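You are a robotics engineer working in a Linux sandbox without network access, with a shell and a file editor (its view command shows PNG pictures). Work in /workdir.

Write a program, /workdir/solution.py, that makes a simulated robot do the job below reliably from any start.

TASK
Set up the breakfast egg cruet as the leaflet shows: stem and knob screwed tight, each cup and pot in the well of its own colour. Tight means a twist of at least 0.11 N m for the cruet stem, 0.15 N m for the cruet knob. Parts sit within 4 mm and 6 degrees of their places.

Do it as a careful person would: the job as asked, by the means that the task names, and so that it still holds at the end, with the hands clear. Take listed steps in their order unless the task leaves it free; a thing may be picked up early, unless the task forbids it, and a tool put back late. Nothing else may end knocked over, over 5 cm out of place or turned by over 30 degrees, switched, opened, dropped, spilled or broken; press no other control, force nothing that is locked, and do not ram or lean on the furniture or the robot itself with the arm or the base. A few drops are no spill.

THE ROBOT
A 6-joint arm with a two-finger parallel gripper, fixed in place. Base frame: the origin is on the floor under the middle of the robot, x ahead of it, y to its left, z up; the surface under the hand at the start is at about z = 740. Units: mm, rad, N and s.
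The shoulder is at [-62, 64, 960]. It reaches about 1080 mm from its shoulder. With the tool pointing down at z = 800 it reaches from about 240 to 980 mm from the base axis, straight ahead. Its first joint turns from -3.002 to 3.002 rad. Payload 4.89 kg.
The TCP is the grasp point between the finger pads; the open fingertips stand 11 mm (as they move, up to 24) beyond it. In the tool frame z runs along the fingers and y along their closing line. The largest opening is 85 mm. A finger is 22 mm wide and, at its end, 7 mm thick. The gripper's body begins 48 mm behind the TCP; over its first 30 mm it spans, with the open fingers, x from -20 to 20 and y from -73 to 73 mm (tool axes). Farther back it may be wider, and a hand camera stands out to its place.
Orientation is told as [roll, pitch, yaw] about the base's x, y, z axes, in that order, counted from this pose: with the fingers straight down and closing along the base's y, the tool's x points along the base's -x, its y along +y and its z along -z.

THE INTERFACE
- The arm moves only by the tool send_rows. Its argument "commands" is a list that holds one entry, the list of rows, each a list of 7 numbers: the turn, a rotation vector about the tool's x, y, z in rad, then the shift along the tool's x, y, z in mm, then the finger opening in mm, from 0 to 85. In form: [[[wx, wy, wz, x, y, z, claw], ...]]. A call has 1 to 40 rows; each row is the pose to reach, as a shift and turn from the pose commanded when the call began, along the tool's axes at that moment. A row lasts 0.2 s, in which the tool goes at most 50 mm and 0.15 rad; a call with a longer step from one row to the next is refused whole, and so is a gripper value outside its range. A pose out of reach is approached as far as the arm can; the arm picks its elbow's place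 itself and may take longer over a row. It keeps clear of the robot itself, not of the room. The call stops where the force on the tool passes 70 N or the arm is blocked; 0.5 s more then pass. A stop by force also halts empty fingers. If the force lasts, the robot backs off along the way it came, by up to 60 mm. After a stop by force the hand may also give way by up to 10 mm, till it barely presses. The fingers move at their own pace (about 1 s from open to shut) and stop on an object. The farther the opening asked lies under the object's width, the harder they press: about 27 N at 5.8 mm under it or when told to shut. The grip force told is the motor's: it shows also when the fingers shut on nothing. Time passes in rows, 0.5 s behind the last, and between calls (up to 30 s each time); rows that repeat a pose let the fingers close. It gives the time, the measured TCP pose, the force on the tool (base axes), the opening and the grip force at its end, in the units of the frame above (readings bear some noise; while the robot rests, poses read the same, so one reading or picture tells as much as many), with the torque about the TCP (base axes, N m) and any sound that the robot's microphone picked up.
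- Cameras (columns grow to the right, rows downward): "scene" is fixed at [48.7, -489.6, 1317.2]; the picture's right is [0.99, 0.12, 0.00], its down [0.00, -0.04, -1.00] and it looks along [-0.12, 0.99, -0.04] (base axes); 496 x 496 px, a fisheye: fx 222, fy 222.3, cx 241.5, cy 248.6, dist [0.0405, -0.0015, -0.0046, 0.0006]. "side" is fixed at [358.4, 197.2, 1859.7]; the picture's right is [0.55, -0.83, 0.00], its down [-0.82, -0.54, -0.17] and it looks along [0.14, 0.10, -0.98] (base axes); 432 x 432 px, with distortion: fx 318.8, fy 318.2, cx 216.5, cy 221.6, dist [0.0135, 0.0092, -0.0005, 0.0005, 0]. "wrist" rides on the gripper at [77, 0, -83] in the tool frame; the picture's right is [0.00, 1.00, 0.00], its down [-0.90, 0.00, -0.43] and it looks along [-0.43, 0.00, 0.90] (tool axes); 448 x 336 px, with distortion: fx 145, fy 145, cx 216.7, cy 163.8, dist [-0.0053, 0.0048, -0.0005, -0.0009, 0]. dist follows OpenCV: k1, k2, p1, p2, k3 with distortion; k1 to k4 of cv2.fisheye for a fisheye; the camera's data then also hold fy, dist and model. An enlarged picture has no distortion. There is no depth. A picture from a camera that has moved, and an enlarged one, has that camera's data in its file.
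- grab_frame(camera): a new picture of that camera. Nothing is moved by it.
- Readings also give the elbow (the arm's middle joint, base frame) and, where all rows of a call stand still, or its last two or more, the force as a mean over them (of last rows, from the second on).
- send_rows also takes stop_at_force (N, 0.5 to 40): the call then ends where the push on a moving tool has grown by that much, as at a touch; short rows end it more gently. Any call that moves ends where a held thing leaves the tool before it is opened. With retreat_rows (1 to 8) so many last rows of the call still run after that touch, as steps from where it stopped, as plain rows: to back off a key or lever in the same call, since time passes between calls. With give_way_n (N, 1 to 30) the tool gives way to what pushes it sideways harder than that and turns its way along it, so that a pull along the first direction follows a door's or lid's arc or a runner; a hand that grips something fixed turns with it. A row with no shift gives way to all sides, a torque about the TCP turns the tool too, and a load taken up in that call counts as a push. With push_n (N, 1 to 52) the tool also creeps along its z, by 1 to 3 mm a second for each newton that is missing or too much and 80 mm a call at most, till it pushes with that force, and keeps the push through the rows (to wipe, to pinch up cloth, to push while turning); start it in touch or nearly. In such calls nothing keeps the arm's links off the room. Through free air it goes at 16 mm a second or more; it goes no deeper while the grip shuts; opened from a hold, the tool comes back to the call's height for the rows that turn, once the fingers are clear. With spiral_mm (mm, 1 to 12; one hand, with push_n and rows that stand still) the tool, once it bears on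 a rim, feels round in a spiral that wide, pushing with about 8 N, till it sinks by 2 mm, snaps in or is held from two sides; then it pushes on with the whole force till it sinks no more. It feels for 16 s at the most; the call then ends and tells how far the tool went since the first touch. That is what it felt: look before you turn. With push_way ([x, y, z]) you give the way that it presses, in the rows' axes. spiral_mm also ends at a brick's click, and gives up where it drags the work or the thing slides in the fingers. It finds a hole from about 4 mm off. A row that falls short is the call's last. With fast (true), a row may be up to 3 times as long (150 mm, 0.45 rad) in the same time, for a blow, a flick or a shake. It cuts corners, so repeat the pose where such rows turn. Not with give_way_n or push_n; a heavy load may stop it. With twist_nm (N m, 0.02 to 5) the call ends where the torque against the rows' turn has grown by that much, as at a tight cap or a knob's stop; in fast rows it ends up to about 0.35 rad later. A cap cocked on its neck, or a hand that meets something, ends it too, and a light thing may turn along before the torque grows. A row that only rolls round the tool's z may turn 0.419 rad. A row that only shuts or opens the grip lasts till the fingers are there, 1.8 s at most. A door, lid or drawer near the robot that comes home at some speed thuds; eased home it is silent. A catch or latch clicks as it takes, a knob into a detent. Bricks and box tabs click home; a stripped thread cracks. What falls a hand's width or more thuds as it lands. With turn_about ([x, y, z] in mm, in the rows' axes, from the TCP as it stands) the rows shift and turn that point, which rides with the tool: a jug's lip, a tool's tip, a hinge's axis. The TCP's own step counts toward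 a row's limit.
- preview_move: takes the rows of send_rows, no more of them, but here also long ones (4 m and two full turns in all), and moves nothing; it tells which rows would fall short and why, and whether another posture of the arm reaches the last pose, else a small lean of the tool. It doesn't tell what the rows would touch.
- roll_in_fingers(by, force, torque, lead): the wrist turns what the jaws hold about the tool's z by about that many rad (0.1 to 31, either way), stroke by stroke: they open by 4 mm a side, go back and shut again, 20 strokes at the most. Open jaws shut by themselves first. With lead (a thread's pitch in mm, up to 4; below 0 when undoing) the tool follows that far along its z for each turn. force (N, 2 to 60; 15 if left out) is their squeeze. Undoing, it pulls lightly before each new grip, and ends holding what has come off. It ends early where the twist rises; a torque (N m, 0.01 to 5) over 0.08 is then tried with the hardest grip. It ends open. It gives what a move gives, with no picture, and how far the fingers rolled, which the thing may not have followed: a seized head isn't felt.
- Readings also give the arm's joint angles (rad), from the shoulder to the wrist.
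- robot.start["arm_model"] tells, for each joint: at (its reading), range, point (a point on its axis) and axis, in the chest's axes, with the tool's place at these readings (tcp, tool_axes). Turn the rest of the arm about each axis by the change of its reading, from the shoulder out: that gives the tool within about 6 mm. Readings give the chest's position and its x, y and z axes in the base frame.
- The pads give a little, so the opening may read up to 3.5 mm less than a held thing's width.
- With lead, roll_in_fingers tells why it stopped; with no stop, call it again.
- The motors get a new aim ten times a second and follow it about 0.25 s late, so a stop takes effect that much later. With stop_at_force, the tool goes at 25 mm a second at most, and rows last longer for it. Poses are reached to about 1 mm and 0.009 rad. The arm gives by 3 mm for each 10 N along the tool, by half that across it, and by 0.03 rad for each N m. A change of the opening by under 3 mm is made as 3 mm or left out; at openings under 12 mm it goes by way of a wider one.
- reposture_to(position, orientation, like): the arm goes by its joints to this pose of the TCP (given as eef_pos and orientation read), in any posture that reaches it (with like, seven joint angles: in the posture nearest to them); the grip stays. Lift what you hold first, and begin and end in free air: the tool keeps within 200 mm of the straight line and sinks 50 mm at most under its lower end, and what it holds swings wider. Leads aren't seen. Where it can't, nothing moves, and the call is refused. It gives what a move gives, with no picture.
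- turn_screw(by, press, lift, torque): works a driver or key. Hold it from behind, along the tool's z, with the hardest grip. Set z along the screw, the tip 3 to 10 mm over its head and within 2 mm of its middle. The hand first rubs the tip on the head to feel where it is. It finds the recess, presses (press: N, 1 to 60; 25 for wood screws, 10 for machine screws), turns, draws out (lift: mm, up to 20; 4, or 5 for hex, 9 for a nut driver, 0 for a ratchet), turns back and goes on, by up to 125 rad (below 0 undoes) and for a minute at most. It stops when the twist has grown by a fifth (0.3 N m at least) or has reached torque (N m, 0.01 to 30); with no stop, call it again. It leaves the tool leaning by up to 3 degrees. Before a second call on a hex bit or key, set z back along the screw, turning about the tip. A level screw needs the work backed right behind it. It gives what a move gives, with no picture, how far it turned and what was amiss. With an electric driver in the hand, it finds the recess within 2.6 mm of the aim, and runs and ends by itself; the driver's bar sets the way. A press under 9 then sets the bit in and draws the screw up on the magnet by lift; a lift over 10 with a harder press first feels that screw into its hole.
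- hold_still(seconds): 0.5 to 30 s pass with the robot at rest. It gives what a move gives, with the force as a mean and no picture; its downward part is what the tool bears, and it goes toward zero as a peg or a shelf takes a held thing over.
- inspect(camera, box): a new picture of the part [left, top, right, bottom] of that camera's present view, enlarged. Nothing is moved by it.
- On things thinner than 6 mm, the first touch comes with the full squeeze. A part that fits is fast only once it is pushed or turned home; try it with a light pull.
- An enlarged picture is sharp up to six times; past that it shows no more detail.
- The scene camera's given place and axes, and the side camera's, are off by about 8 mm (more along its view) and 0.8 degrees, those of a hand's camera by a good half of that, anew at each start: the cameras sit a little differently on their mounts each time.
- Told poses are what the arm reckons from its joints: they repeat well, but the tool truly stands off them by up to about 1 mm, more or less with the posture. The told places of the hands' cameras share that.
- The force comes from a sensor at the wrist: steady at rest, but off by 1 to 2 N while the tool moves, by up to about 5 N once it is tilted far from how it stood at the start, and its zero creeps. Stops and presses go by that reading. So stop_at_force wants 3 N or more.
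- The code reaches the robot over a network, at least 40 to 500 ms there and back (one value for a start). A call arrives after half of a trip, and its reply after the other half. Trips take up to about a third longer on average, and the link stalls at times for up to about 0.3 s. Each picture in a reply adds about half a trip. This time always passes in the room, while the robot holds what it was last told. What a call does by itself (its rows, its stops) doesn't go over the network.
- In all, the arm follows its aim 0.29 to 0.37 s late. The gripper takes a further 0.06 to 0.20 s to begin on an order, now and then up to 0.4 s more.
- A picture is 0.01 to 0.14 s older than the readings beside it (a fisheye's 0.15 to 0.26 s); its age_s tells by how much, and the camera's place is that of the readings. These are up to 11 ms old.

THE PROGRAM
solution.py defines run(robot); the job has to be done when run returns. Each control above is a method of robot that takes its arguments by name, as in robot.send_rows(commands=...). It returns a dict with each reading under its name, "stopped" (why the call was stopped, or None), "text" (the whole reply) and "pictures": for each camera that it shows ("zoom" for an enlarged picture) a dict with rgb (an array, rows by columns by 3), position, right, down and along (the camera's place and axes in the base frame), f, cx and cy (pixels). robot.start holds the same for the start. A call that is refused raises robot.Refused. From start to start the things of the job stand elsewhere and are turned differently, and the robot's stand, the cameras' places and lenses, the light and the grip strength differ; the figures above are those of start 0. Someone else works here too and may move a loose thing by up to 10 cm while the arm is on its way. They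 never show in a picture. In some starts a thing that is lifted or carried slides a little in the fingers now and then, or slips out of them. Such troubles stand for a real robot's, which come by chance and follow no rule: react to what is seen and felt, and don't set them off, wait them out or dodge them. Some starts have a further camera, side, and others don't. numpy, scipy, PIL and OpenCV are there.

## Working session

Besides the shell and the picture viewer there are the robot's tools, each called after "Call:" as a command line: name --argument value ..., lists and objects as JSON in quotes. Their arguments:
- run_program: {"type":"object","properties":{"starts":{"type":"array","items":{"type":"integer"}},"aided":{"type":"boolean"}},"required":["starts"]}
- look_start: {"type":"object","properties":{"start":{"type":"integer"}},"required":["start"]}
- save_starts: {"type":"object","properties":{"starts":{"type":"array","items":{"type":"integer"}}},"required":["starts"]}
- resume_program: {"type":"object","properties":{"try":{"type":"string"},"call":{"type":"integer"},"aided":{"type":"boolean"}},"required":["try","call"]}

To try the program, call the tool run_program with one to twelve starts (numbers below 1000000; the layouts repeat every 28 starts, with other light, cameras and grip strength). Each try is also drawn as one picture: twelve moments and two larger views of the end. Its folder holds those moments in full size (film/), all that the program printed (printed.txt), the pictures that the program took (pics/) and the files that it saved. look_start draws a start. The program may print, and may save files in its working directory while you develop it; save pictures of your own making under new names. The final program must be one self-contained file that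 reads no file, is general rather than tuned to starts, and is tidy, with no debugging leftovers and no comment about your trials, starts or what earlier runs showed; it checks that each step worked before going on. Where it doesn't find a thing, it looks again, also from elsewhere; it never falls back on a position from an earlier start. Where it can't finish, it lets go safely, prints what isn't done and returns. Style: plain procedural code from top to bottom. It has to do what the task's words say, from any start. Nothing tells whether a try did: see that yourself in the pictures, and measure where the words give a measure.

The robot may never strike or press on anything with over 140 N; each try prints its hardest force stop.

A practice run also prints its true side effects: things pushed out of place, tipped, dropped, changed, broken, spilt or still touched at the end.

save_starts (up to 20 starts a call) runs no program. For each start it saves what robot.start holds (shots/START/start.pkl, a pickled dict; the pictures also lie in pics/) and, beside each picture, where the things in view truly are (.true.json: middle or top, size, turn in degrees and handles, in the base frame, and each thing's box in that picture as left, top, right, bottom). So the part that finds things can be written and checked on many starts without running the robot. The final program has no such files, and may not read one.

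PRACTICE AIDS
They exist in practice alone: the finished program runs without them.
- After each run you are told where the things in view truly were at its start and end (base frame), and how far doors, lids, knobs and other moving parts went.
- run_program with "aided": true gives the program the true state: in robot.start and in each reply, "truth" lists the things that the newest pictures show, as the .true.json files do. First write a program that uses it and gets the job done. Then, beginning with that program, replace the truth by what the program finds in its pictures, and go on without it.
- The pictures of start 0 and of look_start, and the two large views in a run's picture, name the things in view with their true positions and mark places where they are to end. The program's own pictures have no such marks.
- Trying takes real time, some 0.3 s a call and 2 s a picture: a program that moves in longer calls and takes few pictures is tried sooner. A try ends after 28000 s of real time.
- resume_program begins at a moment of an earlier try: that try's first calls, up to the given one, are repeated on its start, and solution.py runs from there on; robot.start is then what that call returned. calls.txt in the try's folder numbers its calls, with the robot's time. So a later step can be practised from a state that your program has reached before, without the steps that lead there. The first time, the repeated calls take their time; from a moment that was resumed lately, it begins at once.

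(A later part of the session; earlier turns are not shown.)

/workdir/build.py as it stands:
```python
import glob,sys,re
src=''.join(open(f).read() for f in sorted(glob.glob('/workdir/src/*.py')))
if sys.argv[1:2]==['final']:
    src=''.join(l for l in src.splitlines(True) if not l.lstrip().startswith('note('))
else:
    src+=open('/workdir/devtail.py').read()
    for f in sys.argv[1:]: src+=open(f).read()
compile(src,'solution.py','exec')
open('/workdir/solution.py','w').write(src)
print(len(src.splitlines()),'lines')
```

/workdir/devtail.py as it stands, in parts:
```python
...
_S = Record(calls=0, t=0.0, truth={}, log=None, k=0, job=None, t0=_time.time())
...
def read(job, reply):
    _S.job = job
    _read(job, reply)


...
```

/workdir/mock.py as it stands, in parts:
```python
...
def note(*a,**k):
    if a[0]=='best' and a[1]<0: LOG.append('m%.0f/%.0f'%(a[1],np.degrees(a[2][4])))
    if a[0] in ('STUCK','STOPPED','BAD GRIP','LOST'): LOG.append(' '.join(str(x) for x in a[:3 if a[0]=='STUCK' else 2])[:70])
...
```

```bash
cd /workdir && sed -n 331,640p src/e_task.py; cat devtail.py; cat lg.sh; cat score.py
```

```text
        for spin, rise in [(LEVEL, 0), (LEVEL, 8), (LEVEL, 16)] + askew:
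            foot = middle_of(site) + spin @ (site.place - middle_of(site)) + rise * UP
            guesses.append(thing_at(part.kind, foot, spin @ site.axes))
    return sorted((fit_freely(job, views, part, guess) for guess in guesses), key=lambda found: -found.score)


def haunts(job, part):
    """Spots where a lost part may be: where it was last, then whatever looks like it, ever farther from there."""
    tried = [np.r_[middle_of(part)[:2], TABLE]]
    yield tried[0]
    tiles = table_places(job.base.place, 640, 280)
    for centre in [tried[0], *sorted(tiles[room_at(tiles, [job.leaflet]) > 0], key=lambda tile: span(tile, tried[0]))]:
        views = [close_up(job, [centre], 200) for _ in stations(job, centre, -30, 1010)]
        offers = likely_poses(job, views, part, centre, 200)
        note("wide", title(part), centre, *[(round(float(f.score), 2), middle_of(f).round()) for f in offers[:3]], view=views[1], thing=offers[0])
        for found in offers[:4]:
            if found.score > 0.3 and span(np.array(tried), middle_of(found)).min() > 30:
                tried.append(np.r_[middle_of(found)[:2], TABLE])
                yield tried[-1]


def relocate(job, part):
    """Finds a lost part and takes over its pose; it may turn out to be in its seat."""
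    best, clear, part.stand = thing_at(part.kind, part.place), max(0.43, CLEARLY[part.kind]), None
    for count, spot in enumerate(haunts(job, part)):
        views = [close_up(job, [spot, spot + 130 * UP], 80) for _ in stations(job, spot, 50, 915)]
        if part.kind not in THREADED and span(spot, site_of(job, part).place) < 50 and shows_seated(job, part, views):
            count_seated(job, part)
            return
        found = likely_poses(job, views, part, spot, 60)[0]
        note("close", title(part), found, np.degrees(tilt_of(found)), view=views[0], thing=found)
        note("close2", title(part), view=views[1], thing=found)
        note("close3", title(part), view=views[2], thing=found)
        best = max(best, found, key=lambda fit: fit.score)
        if best.score > clear + max(0.0, 0.12 - 0.05 * count):
            break
    if best.score < clear:
        raise Stuck("it was not found")
    if in_seat(job, part, best) and part.kind not in THREADED:
        count_seated(job, part)
        return
    part.fallen = tilt_of(best) > (0.4 if part.kind == "spoon" else UPRIGHT)
    part.grip = "handle" if part.fallen and part.kind == "spoon" else part.kind
    part.place, part.axes, part.lost = best.place, best.axes, False
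    if not part.fallen:
        height = GRIPS[part.grip][0]
        part.place, part.axes = on(best, 0, 0, height) - height * UP, upright(best.axes)
        for level in TABLE + np.array([0, WELL_FLOOR, DECK]):
            if abs(part.place[2] - level) < 3.5:
                part.place[2] = level


# ---------------------------------------------------------------- picking and placing

def near(job, pose, shift, angle):
    return np.linalg.norm(job.pose[:3] - pose[:3]) < shift and np.abs(job.pose[3:] - pose[3:]).max() < angle


def withdraw(job):
    follow(job, [*line(job.pose, backed(job.pose, 75)), backed(job.pose, 75), backed(job.pose, 75)])


def let_go(job):
    opening, job.held = min(85, max(job.gap, GRIPS[job.held.grip][1]) + 10), None
    set_opening(job, opening)
    withdraw(job)


def approach(job, part):
    """Brings the open hand over the part and finds it there; returns the pose to take it in, or None."""
    grip = best_pose(job, *rate_grips(job, part), False)
    for _ in range(4):
        job.opening = opening_for(part)
        travel(job, backed(grip, 75))
        if not confirm(job, part):
            break
        grip = best_pose(job, *rate_grips(job, part), True)
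        if near(job, backed(grip, 75), 15, 0.2):
            return grip
    return None


def pick(job, part):
    """Takes the part and lifts it clear; False if it has to be tried again."""
    grip, racked = approach(job, part), part.stand is job.rack
    if grip is None:
        return False
    job.handled = True
    follow(job, [*line(job.pose, backed(grip, 45)), backed(grip, 45)])
    settle(job, backed(grip, 45))
    touched = feel(job, grip, 5.0)
    if touched and not near(job, grip, 3, 0.1):
        note("touched on the way", title(part), job.pose - grip, job.stopped)
        part.failed.append(grip)
        withdraw(job)
        return False
    settle(job, shifted(job.pose, UP) if touched else grip)
    set_opening(job, 0)
    off_centre = job.axes[:, 1] * ((on(part, 0, 0, GRIPS[part.grip][0]) - job.pose[:3]) @ job.axes[:, 1])
    take_hold(job, part, thing_at(part.kind, part.place - off_centre, part.axes))
    note("closed", title(part), job.gap, job.pose - grip, job.force, touched)
    fits = abs(job.gap - GRIPS[part.grip][1]) < 3
    if fits and part.kind != "spoon" and not part.fallen:
        view = portrait(job, part, 10)
        found = refine([view], part, [1.5, 0.2, 0, 0, 0, 0], frame=hand_frame(job), reach=3.5)
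        note("taken", title(part), found, (found.place - part.place) @ hand_frame(job), view=view, thing=found)
        take_hold(job, part, found)
    grip = job.pose
    if not fits or feel(job, shifted(grip, lift_of(part) * UP), 5.0, 12.0) and "force" in str(job.stopped):
        note("BAD GRIP", title(part), job.gap, job.stopped)
        settle(job, grip)
        part.lost, part.failed = True, part.failed + [grip]
        let_go(job)
    elif not holding(job) and racked:
        rack_spoon(job, part)
    return job.held is not None


def lower(job, pose, berth):
    """Lowers the held part until it touches or is down; returns how high over the pose it then is."""
    hangs = berth.kind == "spoon" and not berth.tilt
    axis, entry, rest = job.held.axes[:, 2] if hangs else UP, berth.entry, berth.rest
    if not feel(job, shifted(pose, (entry + 7) * UP), 4.0):
        settle(job, shifted(pose, (entry + 7) * UP))
        marks = [(entry - 3, 1.3), (rest + 3, 4.0)] * (entry > rest + 10) + [(rest if hangs else rest - 10, 1.3)]
        for height, step in marks:
            if feel(job, shifted(pose, entry * UP + (height - entry) * axis), step):
                break
    return job.pose[2] - pose[2]


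def bring(job, berth):
    """Carries the held part into a berth; True once it rests there."""
    pose, misses = plan_seating(job, berth, False), 0
    for _ in range(12):
        travel(job, shifted(pose, (berth.entry + HOVER) * UP))
        if holding(job):
            check_hold(job)
            check_berth(job, berth)
        if not holding(job):
            return False
        pose = plan_seating(job, berth, True)
        if not near(job, shifted(pose, (job.pose[2] - pose[2]) * UP), 6, 0.06):
            continue
        if misses > 1:
            pose = shifted(pose, 0.9 * np.sqrt(misses) * heading(2.4 * misses))
        height = lower(job, pose, berth)
        note("lowered", title(job.held), height, job.pose - pose, job.force, job.gap)
        if not holding(job):
            return False
        if height < max(berth.rest + min(4, (berth.entry - berth.rest) / 2), berth.entry - 25) or berth.support.kind == "table":
            if berth.support.kind == "cup":
                follow(job, [shifted(job.pose, 2.5 * UP)] * 2)  # Else the fingers drag the cup's rim as they open.
            return True
        misses += 1
        follow(job, line(job.pose, shifted(job.pose, (pose[2] + berth.entry + HOVER - job.pose[2]) * UP), 10.0))
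    return False


def put_down(job):
    """Frees the hand: the held part is set aside or, failing that, let down where it is."""
    part, berth = job.held, spare_berth(job)
    try:
        placed = bring(job, berth)
    except Stuck:
        placed = False
    if not holding(job):
        return
    if not placed:
        feel(job, shifted(job.pose, (TABLE - part.place[2]) * UP), 4.0)
    let_go(job)
    if placed and berth.support is job.rack:
        rack_spoon(job, part)
    elif placed and not part.fallen:
        part.place, part.axes = berth.support.place, upright(part.axes)
    else:
        part.lost = True


# ---------------------------------------------------------------- screwing

def start_thread(job):
    """Gives the held part most of a turn under a light push; True if its thread then holds against a light pull."""
    angles = np.linspace(0, 2.9 - posture(job.pose).wound, 45)
    poses = carrying_poses(job, job.held.place, job.pose[3] - angles, job.pose[4])
    follow(job, shifted(poses, -(0.8 + angles[:, None] / (2 * np.pi)) * UP))
    note("turned", job.force, job.pose, job.stopped)
    start = job.pose
    read(job, job.robot.hold_still(seconds=0.5))
    caught = feel(job, shifted(start, 5 * UP), 0.8) and holding(job)
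    note("pulled", caught, job.force, job.pose - start)
    settle(job, start if caught else shifted(start, 20 * UP))
    return caught


def tighten(job, part):
    """Turns the part with the full grip until it resists with its twist; False if it did not within a stroke."""
    if posture(job.pose).wound > 1.2:
        follow(job, line(job.pose, job.pose + [0, 0, 0, 2, 0]))
    set_opening(job, 0)
    rows = [[0.0, 0.0, 0.03 * k, 0.0, 0.0, 0.0, 0.0] for k in range(1, 41)]
    read(job, job.robot.send_rows(commands=[rows], twist_nm=TWIST))
    note("tighten", title(part), job.force, job.gap, job.stopped)
    tight = "torque" in str(job.stopped) and abs(job.gap - GRIPS[part.grip][1]) < 4
    set_opening(job, GRIPS[part.grip][1] + 10)
    return tight


def screw(job, part):
    """Screws the held part, which rests on its stud, home and tight; False if its thread does not catch."""
    if not start_thread(job):
        return False
    job.held, part.slack, part.fixed, part.support.fixed = None, True, True, True
    slid = job.pose[2] - grips_at(site_of(job, part), part.grip)[0, 0, 2] - 4
    if slid > 3:
        set_opening(job, GRIPS[part.grip][1] + 10)
        settle(job, shifted(job.pose, -slid * UP))
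    for _ in range(4):
        read(job, job.robot.roll_in_fingers(by=31, force=15, torque=0.06, lead=1.0))
        note("rolled", title(part), job.pose, job.force, job.stopped)
        if job.stopped:
            break
    job.opening, firm = GRIPS[part.grip][1] + 10.0, 0
    for _ in range(10):
        firm = firm + 1 if tighten(job, part) else 0
        if firm == 2:
            part.slack = False
            break
    withdraw(job)
    return True


# ---------------------------------------------------------------- the job

def install(job, part):
    """Makes one attempt to put a part into its seat, from wherever it is."""
    if part.seat is None:
        assign_holes(job)
    if part.lost:
        relocate(job, part)
    if part.done or not pick(job, part):
        return
    fit_to_seat = not part.fallen and abs(upright_lean(job)) <= MOST_LEAN.get(part.kind, 1)
    if not fit_to_seat or not bring(job, part) or part.kind in THREADED and not screw(job, part):
        return
    if job.held:
        let_go(job)
    if part.fixed or shows_seated(job, part, [portrait(job, site_of(job, part), 12)]):
        count_seated(job, part)
    else:
        part.lost = True


def next_part(job):
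    """The first part in the leaflet's order that is still to do and has something to rest on."""
    for part in job.parts:
        supported = part.support is job.base or part.support.done or part.support.fixed
        if supported and not part.done and not part.fixed and part.tries < TRIES:
            return part
    return None


def assemble(job):
    """Installs part after part; the cruet is looked over after any trouble and at the end."""
    while part := next_part(job):
        part.tries += 1
        troubled = False
        try:
            install(job, part)
        except (Stuck, job.robot.Refused) as trouble:
            print(f"Trouble with the {title(part)}: {trouble}.")
            note("STUCK", title(part), trouble)
            part.tries, troubled = part.tries + 2, True
        if holding(job):
            put_down(job)
        if job.handled and (troubled or not next_part(job)):
            review(job)


def new_job(robot):
    job = Record(robot=robot, parts=[], things=[], wells={}, held=None, handled=False, opening=85.0, correction=np.zeros(6))
    for kind, colour in PARTS:
        job.parts.append(Record(kind=kind, colour=colour, grip=kind, place=SHOULDER, axes=LEVEL, score=0.0, stand=None, lost=True,
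                                fallen=False, done=False, fixed=False, slack=False, tries=0, failed=[]))
    read(job, robot.start)
    job.lens = lens_of(job, robot.start["pictures"]["wrist"])
    return job


def run(robot):
    job = new_job(robot)
    try:
        survey(job)
        note("things", *job.things)
        assign_seats(job)
        assemble(job)
        travel(job, within_reach(np.r_[job.pose[:2], 1100, job.pose[3], 0], 150))
    except (Stuck, robot.Refused) as trouble:
        print(f"Stopped: {trouble}.")
        note("STOPPED", trouble)
    missing = [title(part) + " not tight" * part.slack for part in job.parts if part.slack or not part.done]
    print("Not done: " + ", ".join(missing) + "." if missing else "The cruet is set up.")


# ================================================================ development wrapper
import pickle as _pickle, time as _time, traceback as _tb, os as _os
np.set_printoptions(suppress=True, linewidth=250, precision=2)
_S = Record(calls=0, t=0.0, truth={}, log=None, k=0, job=None, t0=_time.time())


def _fmt(a):
    if isinstance(a, Record) and hasattr(a, "kind"):
        return "<%s %s yaw %.1f s %.2f>" % (a.kind, np.round(a.place, 1), np.degrees(bearing(a.axes[:, 0])), a.score)
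    if isinstance(a, (float, np.floating)):
        return "%.2f" % a
    return str(a)[:160]


def _true_near(thing):
    word = {"holes": "ring"}.get(thing.kind, thing.kind)
    T = [t for t in _S.now if t["name"].endswith(word)]
    if not T or word not in PROFILES and word != "base":
        return ""
    half = {"base": 15, "spoon": 58, "cup": 23, "ring": 10, "egg": 27.7}.get(word) or max(h for r, h in PROFILES[word]) / 2
    mid = on(thing, 0, 0, half)
    t = min(T, key=lambda t: np.linalg.norm(mid - t["centre"]))
    return "| true-seen %s tilt %s yaw %s" % (np.round(t["centre"] - mid, 1), t.get("tilt"), t.get("yaw"))


def note(*args, view=None, thing=None):
    extra = ""
    if view is not None:
        _S.k += 1
        v = dict(vars(view)); v["rgb"] = cv2.imencode(".png", view.rgb)[1]; v["free"] = cv2.imencode(".png", view.free)[1]
        job = _S.job
        _pickle.dump((_S.k, [_fmt(a) for a in args[:2]], v, {k: getattr(thing, k) for k in ("kind", "place", "axes", "score")},
                      [{k: getattr(t, k) for k in ("kind", "place", "axes", "lost")} for t in others(job)], job.pose, job.gap, _S.now), _S.views)
        _S.views.flush()
        extra = "#%d %s" % (_S.k, _true_near(thing))
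    print("c%d t%.0f" % (_S.calls, _S.t), *map(_fmt, args), extra, file=_S.log, flush=True)


class _Proxy:
    def __init__(self, robot):
        self._robot, self.start, self.Refused = robot, robot.start, robot.Refused

    def __getattr__(self, name):
        def call(**kw):
            reply = getattr(self._robot, name)(**kw)
            _S.calls += 1
            _S.t = reply.get("time_s", _S.t)
            _S.now = reply.get("truth") or []
            if isinstance(_S.now, dict):
                _S.now = _S.now.get("things", [])
            text = reply.get("text", "")
            odd = [l for l in text.split("\n") if any(w in l for w in ("sound", "heard", "out of reach", "slip", "thud", "crack", "blocked")) or "stopped" in l and not any(w in l for w in ("torque", "as was asked"))]
            if odd:
                note("!!", name, *odd)
            print(_S.calls, name, {k: (v if k != "commands" else (len(v[0]), np.round(v[0][-1], 2).tolist())) for k, v in kw.items()},
                  "->", text.replace("\n", " | ")[:900], file=_S.full, flush=True)
            if _S.now:
                print(_S.calls, [(t["name"], t["centre"], t.get("tilt"), t.get("yaw")) for t in _S.now], file=_S.truths, flush=True)
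            return reply
        return call


_run, _read = run, read


def read(job, reply):
    _S.job = job
    _read(job, reply)


def run(robot):
    _S.log, _S.full, _S.truths, _S.views, _S.now = open("log.txt", "w"), open("full.txt", "w"), open("truths.txt", "w"), open("views.pkl", "wb"), []
    try:
        _run(_Proxy(robot))
    except Exception:
        print(_tb.format_exc(), file=_S.log, flush=True)
        print(_tb.format_exc()[-300:])
    note("end; real seconds", _time.time() - _S.t0, "cpu", _time.process_time())
#!/bin/bash
# lg.sh run [from-call to-call]
grep -v " best \| things \|as was asked" runs/$1/log.txt | awk -v a=${2:-0} -v b=${3:-9999} '{c=substr($1,2)+0; if (c>=a && c<=b || $1!~/^c[0-9]/) print}' | sed 's/  */ /g; s/\[ /[/g; s/ \]/]/g; s/; the commanded pose.*//; s/| true-seen/|/; s/\.\]/]/g; s/\. / /g; s/-0\b\([] ]\)/0\1/g' | cut -c1-230
"""end errors of aided runs: worst (mm, tilt, yaw) per kind"""
import ast,sys,numpy as np,glob
def wrap(a,p): return (a+p/2)%p-p/2
def score(T):
    b=[t for t in T if t[0]=='cruet base'][0]; a=np.radians(b[3]); R=np.array([[np.cos(a),-np.sin(a),0],[np.sin(a),np.cos(a),0],[0,0,1]])
    W=[(58,-50),(58,50),(-58,50),(-58,-50)]; H=[(34,0),(0,34),(-34,0),(0,-34)]
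    P={'ring':[(0,0,103)],'cup':[(*w,18) for w in W],'egg':[(*w,49) for w in W],'pot':[(116,0,25),(-116,0,25)],'spoon':[(*h,89) for h in H]}
    out={}
    for n,c,tilt,yaw in T:
        k=n.split()[-1]
        if k not in P: continue
        q=(np.array(c)-b[1])@R; p=min(P[k],key=lambda p:np.linalg.norm(q-p)); e=np.linalg.norm(q-p)
        y=wrap(yaw-b[3],90) if k=='ring' else wrap(yaw-b[3]-np.degrees(np.arctan2(p[1],p[0]))-90,360) if k=='spoon' else 0
        out.setdefault(k,[]).append((e,tilt or 0,y))
    bad=any(e>4 or t>6 or abs(y)>6 for v in out.values() for e,t,y in v)
    return ('BAD ' if bad else 'ok  ')+' | '.join('%s%d %.1f t%d'%(k,len(v),max(x[0] for x in v),max(x[1] for x in v))+(' y'+','.join('%d'%round(x[2]) for x in v) if k in('ring','spoon') else '') for k,v in out.items())
if __name__=='__main__':
  for run in sys.argv[1:]:
    for d in sorted(glob.glob(f'/workdir/runs/{run}*')):
        L=open(d+'/truths.txt').readlines()
        if L: print(d.split('/')[-1],score(ast.literal_eval(L[-1].split(' ',1)[1])))
```

```bash
cd /workdir && python3 - <<'E'
s=open('devtail.py').read()
s=s.replace('''def note(*args, view=None, thing=None):
    extra = ""
''','''def note(*args, **kw):
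    try:
        _note(*args, **kw)
    except Exception:
        print("NOTE FAILED", _tb.format_exc()[-300:], file=_S.log, flush=True)


def _note(*args, view=None, thing=None):
    extra = ""
''')
open('devtail.py','w').write(s)
E
export OMP_NUM_THREADS=1 OPENBLAS_NUM_THREADS=1
(timeout 400 python3 mock.py 0 23 25 27 2>&1 | tail -6) & (timeout 400 python3 mock.py 0 24 26 2>&1 | tail -6); wait; python3 build.py dev_inject.py
```

```text
The cruet is set up.
24  tries [1, 1, 1, 1, 1, 1, 1, 1, 1, 1, 1, 1, 1, 1, 1, 1, 1] rows 2164 75s
The cruet is set up.
26  tries [1, 1, 1, 1, 1, 1, 1, 1, 1, 1, 1, 1, 1, 1, 1, 1, 1] rows 2114 60s
The cruet is set up.
23  tries [1, 1, 2, 1, 1, 1, 1, 1, 1, 1, 1, 1, 1, 1, 1, 1, 1] rows 2221 76s
The cruet is set up.
25  tries [1, 1, 1, 1, 1, 1, 1, 1, 1, 1, 1, 1, 1, 1, 1, 1, 1] rows 2174 59s
The cruet is set up.
27  tries [1, 1, 1, 1, 1, 1, 1, 1, 1, 1, 1, 1, 1, 1, 1, 1, 1] rows 2182 48s
1655 lines
```

Call:
run_program --starts '[60,63,65,68,69,71,72,75,76,77,79,80]' --aided true

```text
start 60: the program ran to its end; ended at 3566 s after 1329 calls; force stops 0; side effects: none; picture: runs/020_start60/film.png
truly, at the start (base frame, mm): cruet base middle [504.0, 276.0, 755.0], turned -143.0 degrees; spoon ring middle [881.0, 246.0, 750.0], turned 56.0 degrees; red egg cup middle [321.0, 454.0, 763.0], turned -93.0 degrees; boiled egg middle [844.0, 153.0, 768.0], turned 132.0 degrees; egg spoon middle [336.0, 735.0, 812.0], turned -56.0 degrees; yellow egg cup middle [201.0, 523.0, 763.0], turned 57.0 degrees; boiled egg middle [520.0, 86.0, 768.0], turned 149.0 degrees; egg spoon middle [366.0, 690.0, 812.0], turned -56.0 degrees; green egg cup middle [427.0, 434.0, 763.0], turned -37.0 degrees; boiled egg middle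 [867.0, 27.0, 768.0], turned 33.0 degrees; egg spoon middle [397.0, 646.0, 812.0], turned -56.0 degrees; blue egg cup middle [112.0, 550.0, 763.0], turned 139.0 degrees; boiled egg middle [939.0, 147.0, 768.0], turned 139.0 degrees; egg spoon middle [427.0, 601.0, 812.0], turned -56.0 degrees; salt pot middle [549.0, 784.0, 770.0], turned 30.0 degrees; pepper pot middle [135.0, 412.0, 770.0], turned -142.0 degrees
truly, at the end (base frame, mm): cruet base middle [503.0, 276.0, 755.0], turned -143.0 degrees; spoon ring middle [503.0, 275.0, 858.0], turned 38.0 degrees; red egg cup middle [519.0, 350.0, 773.0], turned 134.0 degrees; boiled egg middle [844.0, 153.0, 768.0], turned 132.0 degrees; egg spoon middle [530.0, 296.0, 844.0], turned 127.0 degrees; yellow egg cup middle [427.0, 281.0, 773.0], turned 11.0 degrees; boiled egg middle [487.0, 200.0, 804.0], turned -135.0 degrees; egg spoon middle [482.0, 303.0, 844.0], turned -144.0 degrees; green egg cup middle [580.0, 270.0, 773.0], turned 88.0 degrees; boiled egg middle [427.0, 282.0, 804.0], turned 58.0 degrees; egg spoon middle [523.0, 249.0, 844.0], turned 35.0 degrees; blue egg cup middle [487.0, 200.0, 773.0], turned 131.0 degrees; boiled egg middle [520.0, 350.0, 804.0], turned 54.0 degrees; egg spoon middle [342.0, 201.0, 755.0], turned -67.0 degrees; salt pot middle [577.0, 276.0, 803.0], turned 141.0 degrees; pepper pot middle [410.0, 206.0, 780.0], turned 174.0 degrees
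Trouble with the white pot: it was not found.
Trouble with the green cup: it was not found.
Trouble with the green cup: it was not found.
Trouble with the green cup: it was not found.
Trouble with the white pot: the hand has no room there.
Trouble with the white pot: the hand has no room there.
Trouble with the spoon: the arm does not get where it should.
Trouble with the spoon: the arm does not get where it should.
Trouble with the spoon: the arm does not get where it should.
Not done: green cup, white pot, egg, spoon.

start 63: the program ran to its end; ended at 3113 s after 1165 calls; force stops 0; side effects: none; picture: runs/020_start63/film.png
truly, at the start (base frame, mm): cruet base middle [541.0, 211.0, 755.0], turned -134.0 degrees; spoon ring middle [846.0, 276.0, 750.0], turned -34.0 degrees; red egg cup middle [525.0, 423.0, 763.0], turned 116.0 degrees; boiled egg middle [690.0, -3.0, 768.0], turned 161.0 degrees; egg spoon middle [366.0, 638.0, 812.0], turned -24.0 degrees; yellow egg cup middle [394.0, 338.0, 763.0], turned -42.0 degrees; boiled egg middle [600.0, 35.0, 768.0], turned -72.0 degrees; egg spoon middle [416.0, 616.0, 812.0], turned -24.0 degrees; green egg cup middle [240.0, 469.0, 763.0], turned -131.0 degrees; boiled egg middle [777.0, 357.0, 768.0], turned 175.0 degrees; egg spoon middle [465.0, 594.0, 812.0], turned -24.0 degrees; blue egg cup middle [335.0, 443.0, 763.0], turned -24.0 degrees; boiled egg middle [835.0, 54.0, 768.0], turned -34.0 degrees; egg spoon middle [515.0, 572.0, 812.0], turned -24.0 degrees; salt pot middle [309.0, 561.0, 770.0], turned 139.0 degrees; pepper pot middle [427.0, 471.0, 770.0], turned 49.0 degrees
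truly, at the end (base frame, mm): cruet base middle [540.0, 211.0, 755.0], turned -133.0 degrees; spoon ring middle [540.0, 211.0, 858.0], turned -43.0 degrees; red egg cup middle [544.0, 287.0, 773.0], turned 10.0 degrees; boiled egg middle [465.0, 204.0, 804.0], turned -110.0 degrees; egg spoon middle [563.0, 237.0, 844.0], turned -43.0 degrees; yellow egg cup middle [465.0, 204.0, 773.0], turned -56.0 degrees; boiled egg middle [616.0, 220.0, 804.0], turned 137.0 degrees; egg spoon middle [515.0, 234.0, 844.0], turned -133.0 degrees; green egg cup middle [616.0, 219.0, 773.0], turned -19.0 degrees; boiled egg middle [537.0, 136.0, 804.0], turned -130.0 degrees; egg spoon middle [516.0, 186.0, 844.0], turned -45.0 degrees; blue egg cup middle [536.0, 135.0, 773.0], turned -1.0 degrees; boiled egg middle [543.0, 287.0, 804.0], turned -101.0 degrees; egg spoon middle [565.0, 188.0, 844.0], turned 44.0 degrees; salt pot middle [620.0, 295.0, 780.0], turned 101.0 degrees; pepper pot middle [461.0, 126.0, 780.0], turned 62.0 degrees
Trouble with the egg: it was not found.
The cruet is set up.

start 65: the program ran to its end; ended at 1745 s after 696 calls; force stops 0; side effects: none; picture: runs/020_start65/film.png
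truly, at the start (base frame, mm): cruet base middle [431.0, 333.0, 755.0], turned -30.0 degrees; spoon ring middle [815.0, 363.0, 750.0], turned -65.0 degrees; red egg cup middle [215.0, 729.0, 763.0], turned -178.0 degrees; boiled egg middle [622.0, 387.0, 768.0], turned 34.0 degrees; egg spoon middle [331.0, 747.0, 812.0], turned -45.0 degrees; yellow egg cup middle [409.0, 816.0, 763.0], turned 8.0 degrees; boiled egg middle [790.0, 92.0, 768.0], turned -147.0 degrees; egg spoon middle [369.0, 709.0, 812.0], turned -45.0 degrees; green egg cup middle [340.0, 557.0, 763.0], turned -37.0 degrees; boiled egg middle [874.0, 259.0, 768.0], turned 51.0 degrees; egg spoon middle [407.0, 671.0, 812.0], turned -45.0 degrees; blue egg cup middle [541.0, 496.0, 763.0], turned 171.0 degrees; boiled egg middle [560.0, 46.0, 768.0], turned 124.0 degrees; egg spoon middle [446.0, 633.0, 812.0], turned -45.0 degrees; salt pot middle [56.0, 609.0, 770.0], turned 136.0 degrees; pepper pot middle [264.0, 526.0, 770.0], turned -175.0 degrees
truly, at the end (base frame, mm): cruet base middle [428.0, 332.0, 755.0], turned -30.0 degrees; spoon ring middle [428.0, 331.0, 858.0], turned -31.0 degrees; red egg cup middle [353.0, 318.0, 773.0], turned 144.0 degrees; boiled egg middle [402.0, 403.0, 804.0], turned -34.0 degrees; egg spoon middle [398.0, 348.0, 844.0], turned -120.0 degrees; yellow egg cup middle [453.0, 260.0, 773.0], turned 8.0 degrees; boiled egg middle [503.0, 345.0, 804.0], turned 143.0 degrees; egg spoon middle [446.0, 360.0, 844.0], turned 150.0 degrees; green egg cup middle [402.0, 404.0, 773.0], turned -139.0 degrees; boiled egg middle [352.0, 317.0, 804.0], turned 75.0 degrees; egg spoon middle [457.0, 313.0, 844.0], turned 57.0 degrees; blue egg cup middle [503.0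, 346.0, 773.0], turned -54.0 degrees; boiled egg middle [453.0, 260.0, 804.0], turned -134.0 degrees; egg spoon middle [410.0, 303.0, 844.0], turned -34.0 degrees; salt pot middle [327.0, 389.0, 780.0], turned 98.0 degrees; pepper pot middle [528.0, 273.0, 780.0], turned 148.0 degrees
The cruet is set up.

start 68: the program ran to its end; ended at 1650 s after 711 calls; force stops 0; side effects: none; picture: runs/020_start68/film.png
truly, at the start (base frame, mm): cruet base middle [564.0, 312.0, 755.0], turned 47.0 degrees; spoon ring middle [748.0, 261.0, 750.0], turned 153.0 degrees; red egg cup middle [376.0, 330.0, 763.0], turned 64.0 degrees; boiled egg middle [1004.0, 160.0, 768.0], turned -49.0 degrees; egg spoon middle [450.0, 623.0, 812.0], turned -47.0 degrees; yellow egg cup middle [377.0, 476.0, 763.0], turned 74.0 degrees; boiled egg middle [616.0, 98.0, 768.0], turned -84.0 degrees; egg spoon middle [487.0, 583.0, 812.0], turned -47.0 degrees; green egg cup middle [309.0, 392.0, 763.0], turned -37.0 degrees; boiled egg middle [891.0, -11.0, 768.0], turned 25.0 degrees; egg spoon middle [524.0, 544.0, 812.0], turned -47.0 degrees; blue egg cup middle [438.0, 404.0, 763.0], turned 98.0 degrees; boiled egg middle [909.0, 153.0, 768.0], turned 46.0 degrees; egg spoon middle [561.0, 505.0, 812.0], turned -47.0 degrees; salt pot middle [242.0, 499.0, 770.0], turned -67.0 degrees; pepper pot middle [322.0, 642.0, 770.0], turned -112.0 degrees
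truly, at the end (base frame, mm): cruet base middle [563.0, 313.0, 755.0], turned 47.0 degrees; spoon ring middle [562.0, 312.0, 858.0], turned -131.0 degrees; red egg cup middle [561.0, 236.0, 773.0], turned 102.0 degrees; boiled egg middle [561.0, 235.0, 804.0], turned 16.0 degrees; egg spoon middle [584.0, 337.0, 844.0], turned 138.0 degrees; yellow egg cup middle [638.0, 335.0, 775.0], turned -175.0 degrees; boiled egg middle [565.0, 389.0, 804.0], turned -150.0 degrees; egg spoon middle [536.0, 335.0, 844.0], turned -133.0 degrees; green egg cup middle [487.0, 303.0, 773.0], turned -52.0 degrees; boiled egg middle [487.0, 303.0, 804.0], turned 61.0 degrees; egg spoon middle [587.0, 289.0, 844.0], turned 44.0 degrees; blue egg cup middle [565.0, 389.0, 773.0], turned 0.0 degrees; boiled egg middle [909.0, 153.0, 768.0], turned 46.0 degrees; egg spoon middle [561.0, 505.0, 812.0], turned -33.0 degrees; salt pot middle [484.0, 227.0, 780.0], turned -105.0 degrees; pepper pot middle [642.0, 398.0, 780.0], turned -104.0 degrees
Trouble with the yellow cup: the hand has no room there.
Trouble with the yellow cup: the hand has no room there.
Trouble with the yellow cup: the hand has no room there.
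Trouble with the egg: the green cup is not where it was.
Trouble with the spoon: the hand has no room there.
Trouble with the spoon: the hand has no room there.
Not done: yellow cup, egg, spoon.

start 69: the program ran to its end; ended at 3243 s after 1272 calls; force stops 0; side effects: ec egg0 broken; ec egg1 broken; picture: runs/020_start69/film.png
truly, at the start (base frame, mm): cruet base middle [499.0, -47.0, 755.0], turned -63.0 degrees; spoon ring middle [730.0, -169.0, 750.0], turned -150.0 degrees; red egg cup middle [623.0, 280.0, 763.0], turned 162.0 degrees; boiled egg middle [663.0, -531.0, 768.0], turned 134.0 degrees; egg spoon middle [784.0, 246.0, 812.0], turned -93.0 degrees; yellow egg cup middle [376.0, 226.0, 763.0], turned 124.0 degrees; boiled egg middle [394.0, -457.0, 768.0], turned 80.0 degrees; egg spoon middle [781.0, 192.0, 812.0], turned -93.0 degrees; green egg cup middle [821.0, 401.0, 763.0], turned 69.0 degrees; boiled egg middle [736.0, -36.0, 768.0], turned -161.0 degrees; egg spoon middle [778.0, 138.0, 812.0], turned -93.0 degrees; blue egg cup middle [683.0, 145.0, 763.0], turned 0.0 degrees; boiled egg middle [795.0, -409.0, 768.0], turned 72.0 degrees; egg spoon middle [775.0, 85.0, 812.0], turned -93.0 degrees; salt pot middle [695.0, 309.0, 770.0], turned -172.0 degrees; pepper pot middle [524.0, 194.0, 770.0], turned 86.0 degrees
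truly, at the end (base frame, mm): cruet base middle [499.0, -46.0, 755.0], turned -64.0 degrees; spoon ring middle [500.0, -45.0, 858.0], turned -153.0 degrees; red egg cup middle [429.0, -15.0, 773.0], turned 105.0 degrees; boiled egg middle [479.0, -120.0, 804.0], turned -112.0 degrees; egg spoon middle [485.0, -15.0, 844.0], turned -153.0 degrees; yellow egg cup middle [480.0, -120.0, 773.0], turned 161.0 degrees; boiled egg middle [396.0, -458.0, 768.0], turned 79.0 degrees; egg spoon middle [530.0, -31.0, 844.0], turned 116.0 degrees; green egg cup middle [518.0, 27.0, 773.0], turned -36.0 degrees; boiled egg middle [519.0, 27.0, 804.0], turned 125.0 degrees; egg spoon middle [470.0, -61.0, 844.0], turned -69.0 degrees; blue egg cup middle [569.0, -76.0, 773.0], turned -180.0 degrees; boiled egg middle [568.0, -78.0, 804.0], turned -82.0 degrees; egg spoon middle [516.0, -75.0, 844.0], turned 24.0 degrees; salt pot middle [448.0, 59.0, 780.0], turned -103.0 degrees; pepper pot middle [550.0, -150.0, 780.0], turned 23.0 degrees
Trouble with the egg: the arm does not get where it should.
Trouble with the egg: the arm does not get where it should.
Not done: egg.

start 71: the program ran to its end; ended at 4266 s after 1416 calls; force stops 0; side effects: none; picture: runs/020_start71/film.png
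truly, at the start (base frame, mm): cruet base middle [518.0, 309.0, 755.0], turned -42.0 degrees; spoon ring middle [954.0, 105.0, 750.0], turned 45.0 degrees; red egg cup middle [333.0, 411.0, 763.0], turned -89.0 degrees; boiled egg middle [685.0, 474.0, 768.0], turned 174.0 degrees; egg spoon middle [323.0, 665.0, 812.0], turned -39.0 degrees; yellow egg cup middle [247.0, 517.0, 763.0], turned -68.0 degrees; boiled egg middle [701.0, 118.0, 768.0], turned -147.0 degrees; egg spoon middle [365.0, 631.0, 812.0], turned -39.0 degrees; green egg cup middle [522.0, 510.0, 763.0], turned 12.0 degrees; boiled egg middle [780.0, 347.0, 768.0], turned -75.0 degrees; egg spoon middle [407.0, 598.0, 812.0], turned -39.0 degrees; blue egg cup middle [242.0, 718.0, 763.0], turned 111.0 degrees; boiled egg middle [851.0, 280.0, 768.0], turned 74.0 degrees; egg spoon middle [449.0, 564.0, 812.0], turned -39.0 degrees; salt pot middle [110.0, 584.0, 770.0], turned -143.0 degrees; pepper pot middle [412.0, 788.0, 770.0], turned -18.0 degrees
truly, at the end (base frame, mm): cruet base middle [518.0, 308.0, 755.0], turned -42.0 degrees; spoon ring middle [517.0, 308.0, 858.0], turned 47.0 degrees; red egg cup middle [441.0, 310.0, 773.0], turned -106.0 degrees; boiled egg middle [685.0, 474.0, 768.0], turned 174.0 degrees; egg spoon middle [539.0, 333.0, 844.0], turned 138.0 degrees; yellow egg cup middle [526.0, 233.0, 773.0], turned -45.0 degrees; boiled egg middle [441.0, 310.0, 804.0], turned -180.0 degrees; egg spoon middle [491.0, 329.0, 861.0], turned -148.0 degrees; green egg cup middle [484.0, 339.0, 781.0], turned 46.0 degrees; boiled egg middle [780.0, 347.0, 768.0], turned -75.0 degrees; egg spoon middle [541.0, 285.0, 844.0], turned 45.0 degrees; blue egg cup middle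 [129.0, 525.0, 763.0], turned 1.0 degrees; boiled egg middle [526.0, 233.0, 804.0], turned 150.0 degrees; egg spoon middle [494.0, 284.0, 844.0], turned -17.0 degrees; salt pot middle [431.0, 385.0, 780.0], turned 161.0 degrees; pepper pot middle [604.0, 229.0, 780.0], turned -70.0 degrees
Trouble with the green cup: it was not found.
Trouble with the green cup: it was not found.
Trouble with the green cup: it was not found.
Trouble with the blue cup: it was not found.
Trouble with the blue cup: it was not found.
Trouble with the blue cup: it was not found.
Trouble with the spoon: the hand has no room there.
Trouble with the spoon: the hand has no room there.
Trouble with the spoon: the hand has no room there.
Not done: green cup, blue cup, egg, egg, spoon.

start 72: the program ran to its end; ended at 1590 s after 676 calls; force stops 0; side effects: none; picture: runs/020_start72/film.png
truly, at the start (base frame, mm): cruet base middle [550.0, 319.0, 755.0], turned -143.0 degrees; spoon ring middle [943.0, 266.0, 750.0], turned 172.0 degrees; red egg cup middle [465.0, 505.0, 763.0], turned 15.0 degrees; boiled egg middle [724.0, -19.0, 768.0], turned 76.0 degrees; egg spoon middle [417.0, 682.0, 812.0], turned -37.0 degrees; yellow egg cup middle [333.0, 524.0, 763.0], turned -155.0 degrees; boiled egg middle [809.0, 295.0, 768.0], turned 50.0 degrees; egg spoon middle [460.0, 649.0, 812.0], turned -37.0 degrees; green egg cup middle [278.0, 719.0, 763.0], turned -8.0 degrees; boiled egg middle [798.0, 12.0, 768.0], turned 107.0 degrees; egg spoon middle [503.0, 616.0, 812.0], turned -37.0 degrees; blue egg cup middle [226.0, 562.0, 763.0], turned 71.0 degrees; boiled egg middle [964.0, 112.0, 768.0], turned 67.0 degrees; egg spoon middle [546.0, 583.0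, 812.0], turned -37.0 degrees; salt pot middle [584.0, 812.0, 770.0], turned 176.0 degrees; pepper pot middle [320.0, 644.0, 770.0], turned -99.0 degrees
truly, at the end (base frame, mm): cruet base middle [550.0, 319.0, 755.0], turned -143.0 degrees; spoon ring middle [550.0, 319.0, 858.0], turned -141.0 degrees; red egg cup middle [566.0, 395.0, 773.0], turned -105.0 degrees; boiled egg middle [626.0, 314.0, 804.0], turned -111.0 degrees; egg spoon middle [576.0, 340.0, 844.0], turned 129.0 degrees; yellow egg cup middle [474.0, 325.0, 773.0], turned 126.0 degrees; boiled egg middle [534.0, 244.0, 804.0], turned 131.0 degrees; egg spoon middle [529.0, 346.0, 844.0], turned -142.0 degrees; green egg cup middle [626.0, 313.0, 773.0], turned 89.0 degrees; boiled egg middle [474.0, 324.0, 804.0], turned 129.0 degrees; egg spoon middle [524.0, 297.0, 844.0], turned -57.0 degrees; blue egg cup middle [534.0, 244.0, 773.0], turned 70.0 degrees; boiled egg middle [566.0, 394.0, 804.0], turned -14.0 degrees; egg spoon middle [571.0, 293.0, 844.0], turned 33.0 degrees; salt pot middle [642.0, 389.0, 780.0], turned 123.0 degrees; pepper pot middle [457.0, 249.0, 780.0], turned -145.0 degrees
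The cruet is set up.

start 75: the program ran to its end; ended at 227 s after 97 calls; force stops 0; side effects: none; picture: runs/020_start75/film.png
truly, at the start (base frame, mm): cruet base middle [627.0, 282.0, 755.0], turned -154.0 degrees; spoon ring middle [901.0, 245.0, 750.0], turned -26.0 degrees; red egg cup middle [392.0, 404.0, 763.0], turned 7.0 degrees; boiled egg middle [843.0, -170.0, 768.0], turned 60.0 degrees; egg spoon middle [498.0, 641.0, 812.0], turned -45.0 degrees; yellow egg cup middle [473.0, 755.0, 763.0], turned -162.0 degrees; boiled egg middle [688.0, 42.0, 768.0], turned -79.0 degrees; egg spoon middle [536.0, 603.0, 812.0], turned -45.0 degrees; green egg cup middle [256.0, 393.0, 763.0], turned 52.0 degrees; boiled egg middle [787.0, -34.0, 768.0], turned 17.0 degrees; egg spoon middle [574.0, 564.0, 812.0], turned -45.0 degrees; blue egg cup middle [253.0, 502.0, 763.0], turned 127.0 degrees; boiled egg middle [1013.0, 62.0, 768.0], turned -172.0 degrees; egg spoon middle [612.0, 526.0, 812.0], turned -45.0 degrees; salt pot middle [471.0, 442.0, 770.0], turned 9.0 degrees; pepper pot middle [595.0, 657.0, 770.0], turned 97.0 degrees
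truly, at the end (base frame, mm): cruet base middle [627.0, 282.0, 755.0], turned -154.0 degrees; spoon ring middle [901.0, 245.0, 750.0], turned -26.0 degrees; red egg cup middle [392.0, 404.0, 763.0], turned 7.0 degrees; boiled egg middle [843.0, -170.0, 768.0], turned 60.0 degrees; egg spoon middle [498.0, 641.0, 812.0], turned -45.0 degrees; yellow egg cup middle [473.0, 755.0, 763.0], turned -162.0 degrees; boiled egg middle [688.0, 42.0, 768.0], turned -79.0 degrees; egg spoon middle [536.0, 603.0, 812.0], turned -45.0 degrees; green egg cup middle [256.0, 393.0, 763.0], turned 52.0 degrees; boiled egg middle [787.0, -34.0, 768.0], turned 17.0 degrees; egg spoon middle [574.0, 564.0, 812.0], turned -45.0 degrees; blue egg cup middle [253.0, 502.0, 763.0], turned 127.0 degrees; boiled egg middle [1013.0, 62.0, 768.0], turned -172.0 degrees; egg spoon middle [612.0, 526.0, 812.0], turned -45.0 degrees; salt pot middle [471.0, 442.0, 770.0], turned 9.0 degrees; pepper pot middle [595.0, 657.0, 770.0], turned 97.0 degrees
Stopped: the cruet base was not found.
Not done: stem, ring, knob, red cup, yellow cup, green cup, blue cup, white pot, black pot, egg, egg, egg, egg, spoon, spoon, spoon, spoon.

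start 76: the program ran to its end; ended at 2137 s after 924 calls; force stops 0; side effects: none; picture: runs/020_start76/film.png
truly, at the start (base frame, mm): cruet base middle [549.0, 276.0, 755.0], turned 32.0 degrees; spoon ring middle [869.0, 270.0, 750.0], turned -35.0 degrees; red egg cup middle [403.0, 522.0, 763.0], turned 64.0 degrees; boiled egg middle [751.0, 408.0, 768.0], turned -106.0 degrees; egg spoon middle [455.0, 715.0, 812.0], turned -46.0 degrees; yellow egg cup middle [313.0, 635.0, 763.0], turned -170.0 degrees; boiled egg middle [624.0, 100.0, 768.0], turned -45.0 degrees; egg spoon middle [492.0, 676.0, 812.0], turned -46.0 degrees; green egg cup middle [409.0, 382.0, 763.0], turned -131.0 degrees; boiled egg middle [908.0, 128.0, 768.0], turned 70.0 degrees; egg spoon middle [529.0, 637.0, 812.0], turned -46.0 degrees; blue egg cup middle [614.0, 511.0, 763.0], turned 87.0 degrees; boiled egg middle [763.0, -40.0, 768.0], turned 173.0 degrees; egg spoon middle [566.0, 598.0, 812.0], turned -46.0 degrees; salt pot middle [486.0, 547.0, 770.0], turned -78.0 degrees; pepper pot middle [242.0, 715.0, 770.0], turned -16.0 degrees
truly, at the end (base frame, mm): cruet base middle [546.0, 276.0, 755.0], turned 31.0 degrees; spoon ring middle [546.0, 276.0, 858.0], turned 29.0 degrees; red egg cup middle [523.0, 203.0, 773.0], turned 71.0 degrees; boiled egg middle [470.0, 289.0, 804.0], turned -123.0 degrees; egg spoon middle [576.0, 292.0, 844.0], turned 119.0 degrees; yellow egg cup middle [623.0, 264.0, 773.0], turned -81.0 degrees; boiled egg middle [571.0, 349.0, 804.0], turned -47.0 degrees; egg spoon middle [529.0, 305.0, 844.0], turned -148.0 degrees; green egg cup middle [471.0, 289.0, 773.0], turned -154.0 degrees; boiled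 egg middle [523.0, 202.0, 804.0], turned 124.0 degrees; egg spoon middle [515.0, 259.0, 844.0], turned -58.0 degrees; blue egg cup middle [570.0, 349.0, 773.0], turned 103.0 degrees; boiled egg middle [622.0, 264.0, 804.0], turned -17.0 degrees; egg spoon middle [562.0, 245.0, 844.0], turned 31.0 degrees; salt pot middle [446.0, 216.0, 780.0], turned -100.0 degrees; pepper pot middle [646.0, 336.0, 780.0], turned -150.0 degrees
The cruet is set up.

start 77: the program ran to its end; ended at 2567 s after 1007 calls; force stops 0; side effects: none; picture: runs/020_start77/film.png
truly, at the start (base frame, mm): cruet base middle [581.0, 285.0, 755.0], turned 48.0 degrees; spoon ring middle [906.0, 233.0, 750.0], turned 141.0 degrees; red egg cup middle [306.0, 282.0, 763.0], turned 10.0 degrees; boiled egg middle [607.0, 113.0, 768.0], turned 26.0 degrees; egg spoon middle [388.0, 739.0, 812.0], turned -46.0 degrees; yellow egg cup middle [303.0, 689.0, 763.0], turned -58.0 degrees; boiled egg middle [1000.0, 198.0, 768.0], turned 57.0 degrees; egg spoon middle [425.0, 700.0, 812.0], turned -46.0 degrees; green egg cup middle [431.0, 344.0, 763.0], turned -66.0 degrees; boiled egg middle [880.0, -70.0, 768.0], turned 52.0 degrees; egg spoon middle [463.0, 661.0, 812.0], turned -46.0 degrees; blue egg cup middle [590.0, 498.0, 763.0], turned 33.0 degrees; boiled egg middle [668.0, -25.0, 768.0], turned 4.0 degrees; egg spoon middle [500.0, 622.0, 812.0], turned -46.0 degrees; salt pot middle [413.0, 552.0, 770.0], turned 14.0 degrees; pepper pot middle [210.0, 561.0, 770.0], turned -27.0 degrees
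truly, at the end (base frame, mm): cruet base middle [581.0, 285.0, 755.0], turned 48.0 degrees; spoon ring middle [581.0, 285.0, 858.0], turned 139.0 degrees; red egg cup middle [580.0, 209.0, 773.0], turned 47.0 degrees; boiled egg middle [656.0, 295.0, 804.0], turned 40.0 degrees; egg spoon middle [602.0, 310.0, 844.0], turned 138.0 degrees; yellow egg cup middle [656.0, 296.0, 773.0], turned 51.0 degrees; boiled egg middle [580.0, 210.0, 804.0], turned 112.0 degrees; egg spoon middle [562.0, 282.0, 764.0], turned -161.0 degrees; green egg cup middle [505.0, 276.0, 773.0], turned -82.0 degrees; boiled egg middle [505.0, 276.0, 804.0], turned 83.0 degrees; egg spoon middle [638.0, 300.0, 764.0], turned 166.0 degrees; blue egg cup middle [582.0, 362.0, 773.0], turned -62.0 degrees; boiled egg middle [582.0, 362.0, 804.0], turned 92.0 degrees; egg spoon middle [607.0, 263.0, 844.0], turned 48.0 degrees; salt pot middle [503.0, 198.0, 780.0], turned -23.0 degrees; pepper pot middle [659.0, 371.0, 780.0], turned 54.0 degrees
Trouble with the knob: the hand has no room there.
Trouble with the knob: the hand has no room there.
Trouble with the knob: the hand has no room there.
Trouble with the spoon: the hand has no room there.
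Trouble with the spoon: the hand has no room there.
Trouble with the spoon: the hand has no room there.
Trouble with the spoon: the hand has no room there.
Trouble with the spoon: the hand has no room there.
Not done: knob, spoon, spoon.

start 79: the program ran to its end; ended at 1986 s after 904 calls; force stops 0; side effects: none; picture: runs/020_start79/film.png
truly, at the start (base frame, mm): cruet base middle [472.0, 325.0, 755.0], turned 65.0 degrees; spoon ring middle [781.0, 375.0, 750.0], turned -48.0 degrees; red egg cup middle [391.0, 499.0, 763.0], turned -78.0 degrees; boiled egg middle [885.0, 35.0, 768.0], turned 6.0 degrees; egg spoon middle [416.0, 743.0, 812.0], turned -45.0 degrees; yellow egg cup middle [307.0, 759.0, 763.0], turned -49.0 degrees; boiled egg middle [652.0, 190.0, 768.0], turned -14.0 degrees; egg spoon middle [454.0, 705.0, 812.0], turned -45.0 degrees; green egg cup middle [680.0, 428.0, 763.0], turned 30.0 degrees; boiled egg middle [685.0, 47.0, 768.0], turned -56.0 degrees; egg spoon middle [492.0, 667.0, 812.0], turned -45.0 degrees; blue egg cup middle [620.0, 545.0, 763.0], turned 71.0 degrees; boiled egg middle [959.0, 231.0, 768.0], turned 120.0 degrees; egg spoon middle [530.0, 628.0, 812.0], turned -45.0 degrees; salt pot middle [278.0, 508.0, 770.0], turned -122.0 degrees; pepper pot middle [571.0, 766.0, 770.0], turned -121.0 degrees
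truly, at the end (base frame, mm): cruet base middle [470.0, 325.0, 755.0], turned 65.0 degrees; spoon ring middle [470.0, 325.0, 858.0], turned -24.0 degrees; red egg cup middle [492.0, 252.0, 773.0], turned -40.0 degrees; boiled egg middle [399.0, 294.0, 804.0], turned -152.0 degrees; egg spoon middle [483.0, 356.0, 844.0], turned 156.0 degrees; yellow egg cup middle [540.0, 356.0, 773.0], turned 87.0 degrees; boiled egg middle [449.0, 398.0, 804.0], turned -110.0 degrees; egg spoon middle [439.0, 339.0, 844.0], turned -114.0 degrees; green egg cup middle [400.0, 294.0, 773.0], turned 37.0 degrees; boiled egg middle [539.0, 356.0, 804.0], turned 142.0 degrees; egg spoon middle [457.0, 294.0, 844.0], turned -81.0 degrees; blue egg cup middle [449.0, 399.0, 773.0], turned -19.0 degrees; boiled egg middle [492.0, 252.0, 804.0], turned -167.0 degrees; egg spoon middle [530.0, 616.0, 828.0], turned -89.0 degrees; salt pot middle [421.0, 220.0, 780.0], turned -159.0 degrees; pepper pot middle [518.0, 430.0, 780.0], turned -129.0 degrees
Trouble with the egg: there is no clear way for the arm.
Trouble with the spoon: the hand has no room there.
Trouble with the spoon: the hand has no room there.
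Trouble with the spoon: the hand has no room there.
Not done: spoon.

start 80: the program ran to its end; ended at 3518 s after 1232 calls; force stops 0; side effects: none; picture: runs/020_start80/film.png
truly, at the start (base frame, mm): cruet base middle [583.0, 280.0, 755.0], turned 42.0 degrees; spoon ring middle [1005.0, 345.0, 750.0], turned 96.0 degrees; red egg cup middle [693.0, 508.0, 763.0], turned 92.0 degrees; boiled egg middle [819.0, 332.0, 768.0], turned 174.0 degrees; egg spoon middle [470.0, 681.0, 812.0], turned -34.0 degrees; yellow egg cup middle [386.0, 424.0, 763.0], turned -81.0 degrees; boiled egg middle [1019.0, 107.0, 768.0], turned -126.0 degrees; egg spoon middle [515.0, 651.0, 812.0], turned -34.0 degrees; green egg cup middle [425.0, 791.0, 763.0], turned -179.0 degrees; boiled egg middle [737.0, 230.0, 768.0], turned -83.0 degrees; egg spoon middle [560.0, 620.0, 812.0], turned -34.0 degrees; blue egg cup middle [539.0, 443.0, 763.0], turned 131.0 degrees; boiled egg middle [746.0, 431.0, 768.0], turned -99.0 degrees; egg spoon middle [605.0, 590.0, 812.0], turned -34.0 degrees; salt pot middle [377.0, 692.0, 770.0], turned 46.0 degrees; pepper pot middle [461.0, 538.0, 770.0], turned 134.0 degrees
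truly, at the end (base frame, mm): cruet base middle [583.0, 281.0, 755.0], turned 42.0 degrees; spoon ring middle [583.0, 280.0, 858.0], turned 136.0 degrees; red egg cup middle [440.0, 274.0, 771.0], turned 27.0 degrees; boiled egg middle [507.0, 279.0, 804.0], turned -176.0 degrees; egg spoon middle [606.0, 305.0, 844.0], turned 131.0 degrees; yellow egg cup middle [661.0, 283.0, 773.0], turned 43.0 degrees; boiled egg middle [1019.0, 107.0, 768.0], turned -126.0 degrees; egg spoon middle [559.0, 304.0, 844.0], turned -137.0 degrees; green egg cup middle [506.0, 279.0, 773.0], turned 145.0 degrees; boiled egg middle [660.0, 283.0, 804.0], turned 75.0 degrees; egg spoon middle [522.0, 180.0, 764.0], turned -168.0 degrees; blue egg cup middle [592.0, 356.0, 773.0], turned 32.0 degrees; boiled egg middle [591.0, 357.0, 804.0], turned 126.0 degrees; egg spoon middle [608.0, 257.0, 844.0], turned 41.0 degrees; salt pot middle [497.0, 202.0, 780.0], turned 22.0 degrees; pepper pot middle [668.0, 359.0, 780.0], turned 111.0 degrees
Trouble with the red cup: it was not found.
Trouble with the red cup: it was not found.
Trouble with the red cup: it was not found.
Trouble with the spoon: the hand has no room there.
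Trouble with the spoon: the hand has no room there.
Trouble with the spoon: the hand has no room there.
Not done: red cup, egg, spoon.
```

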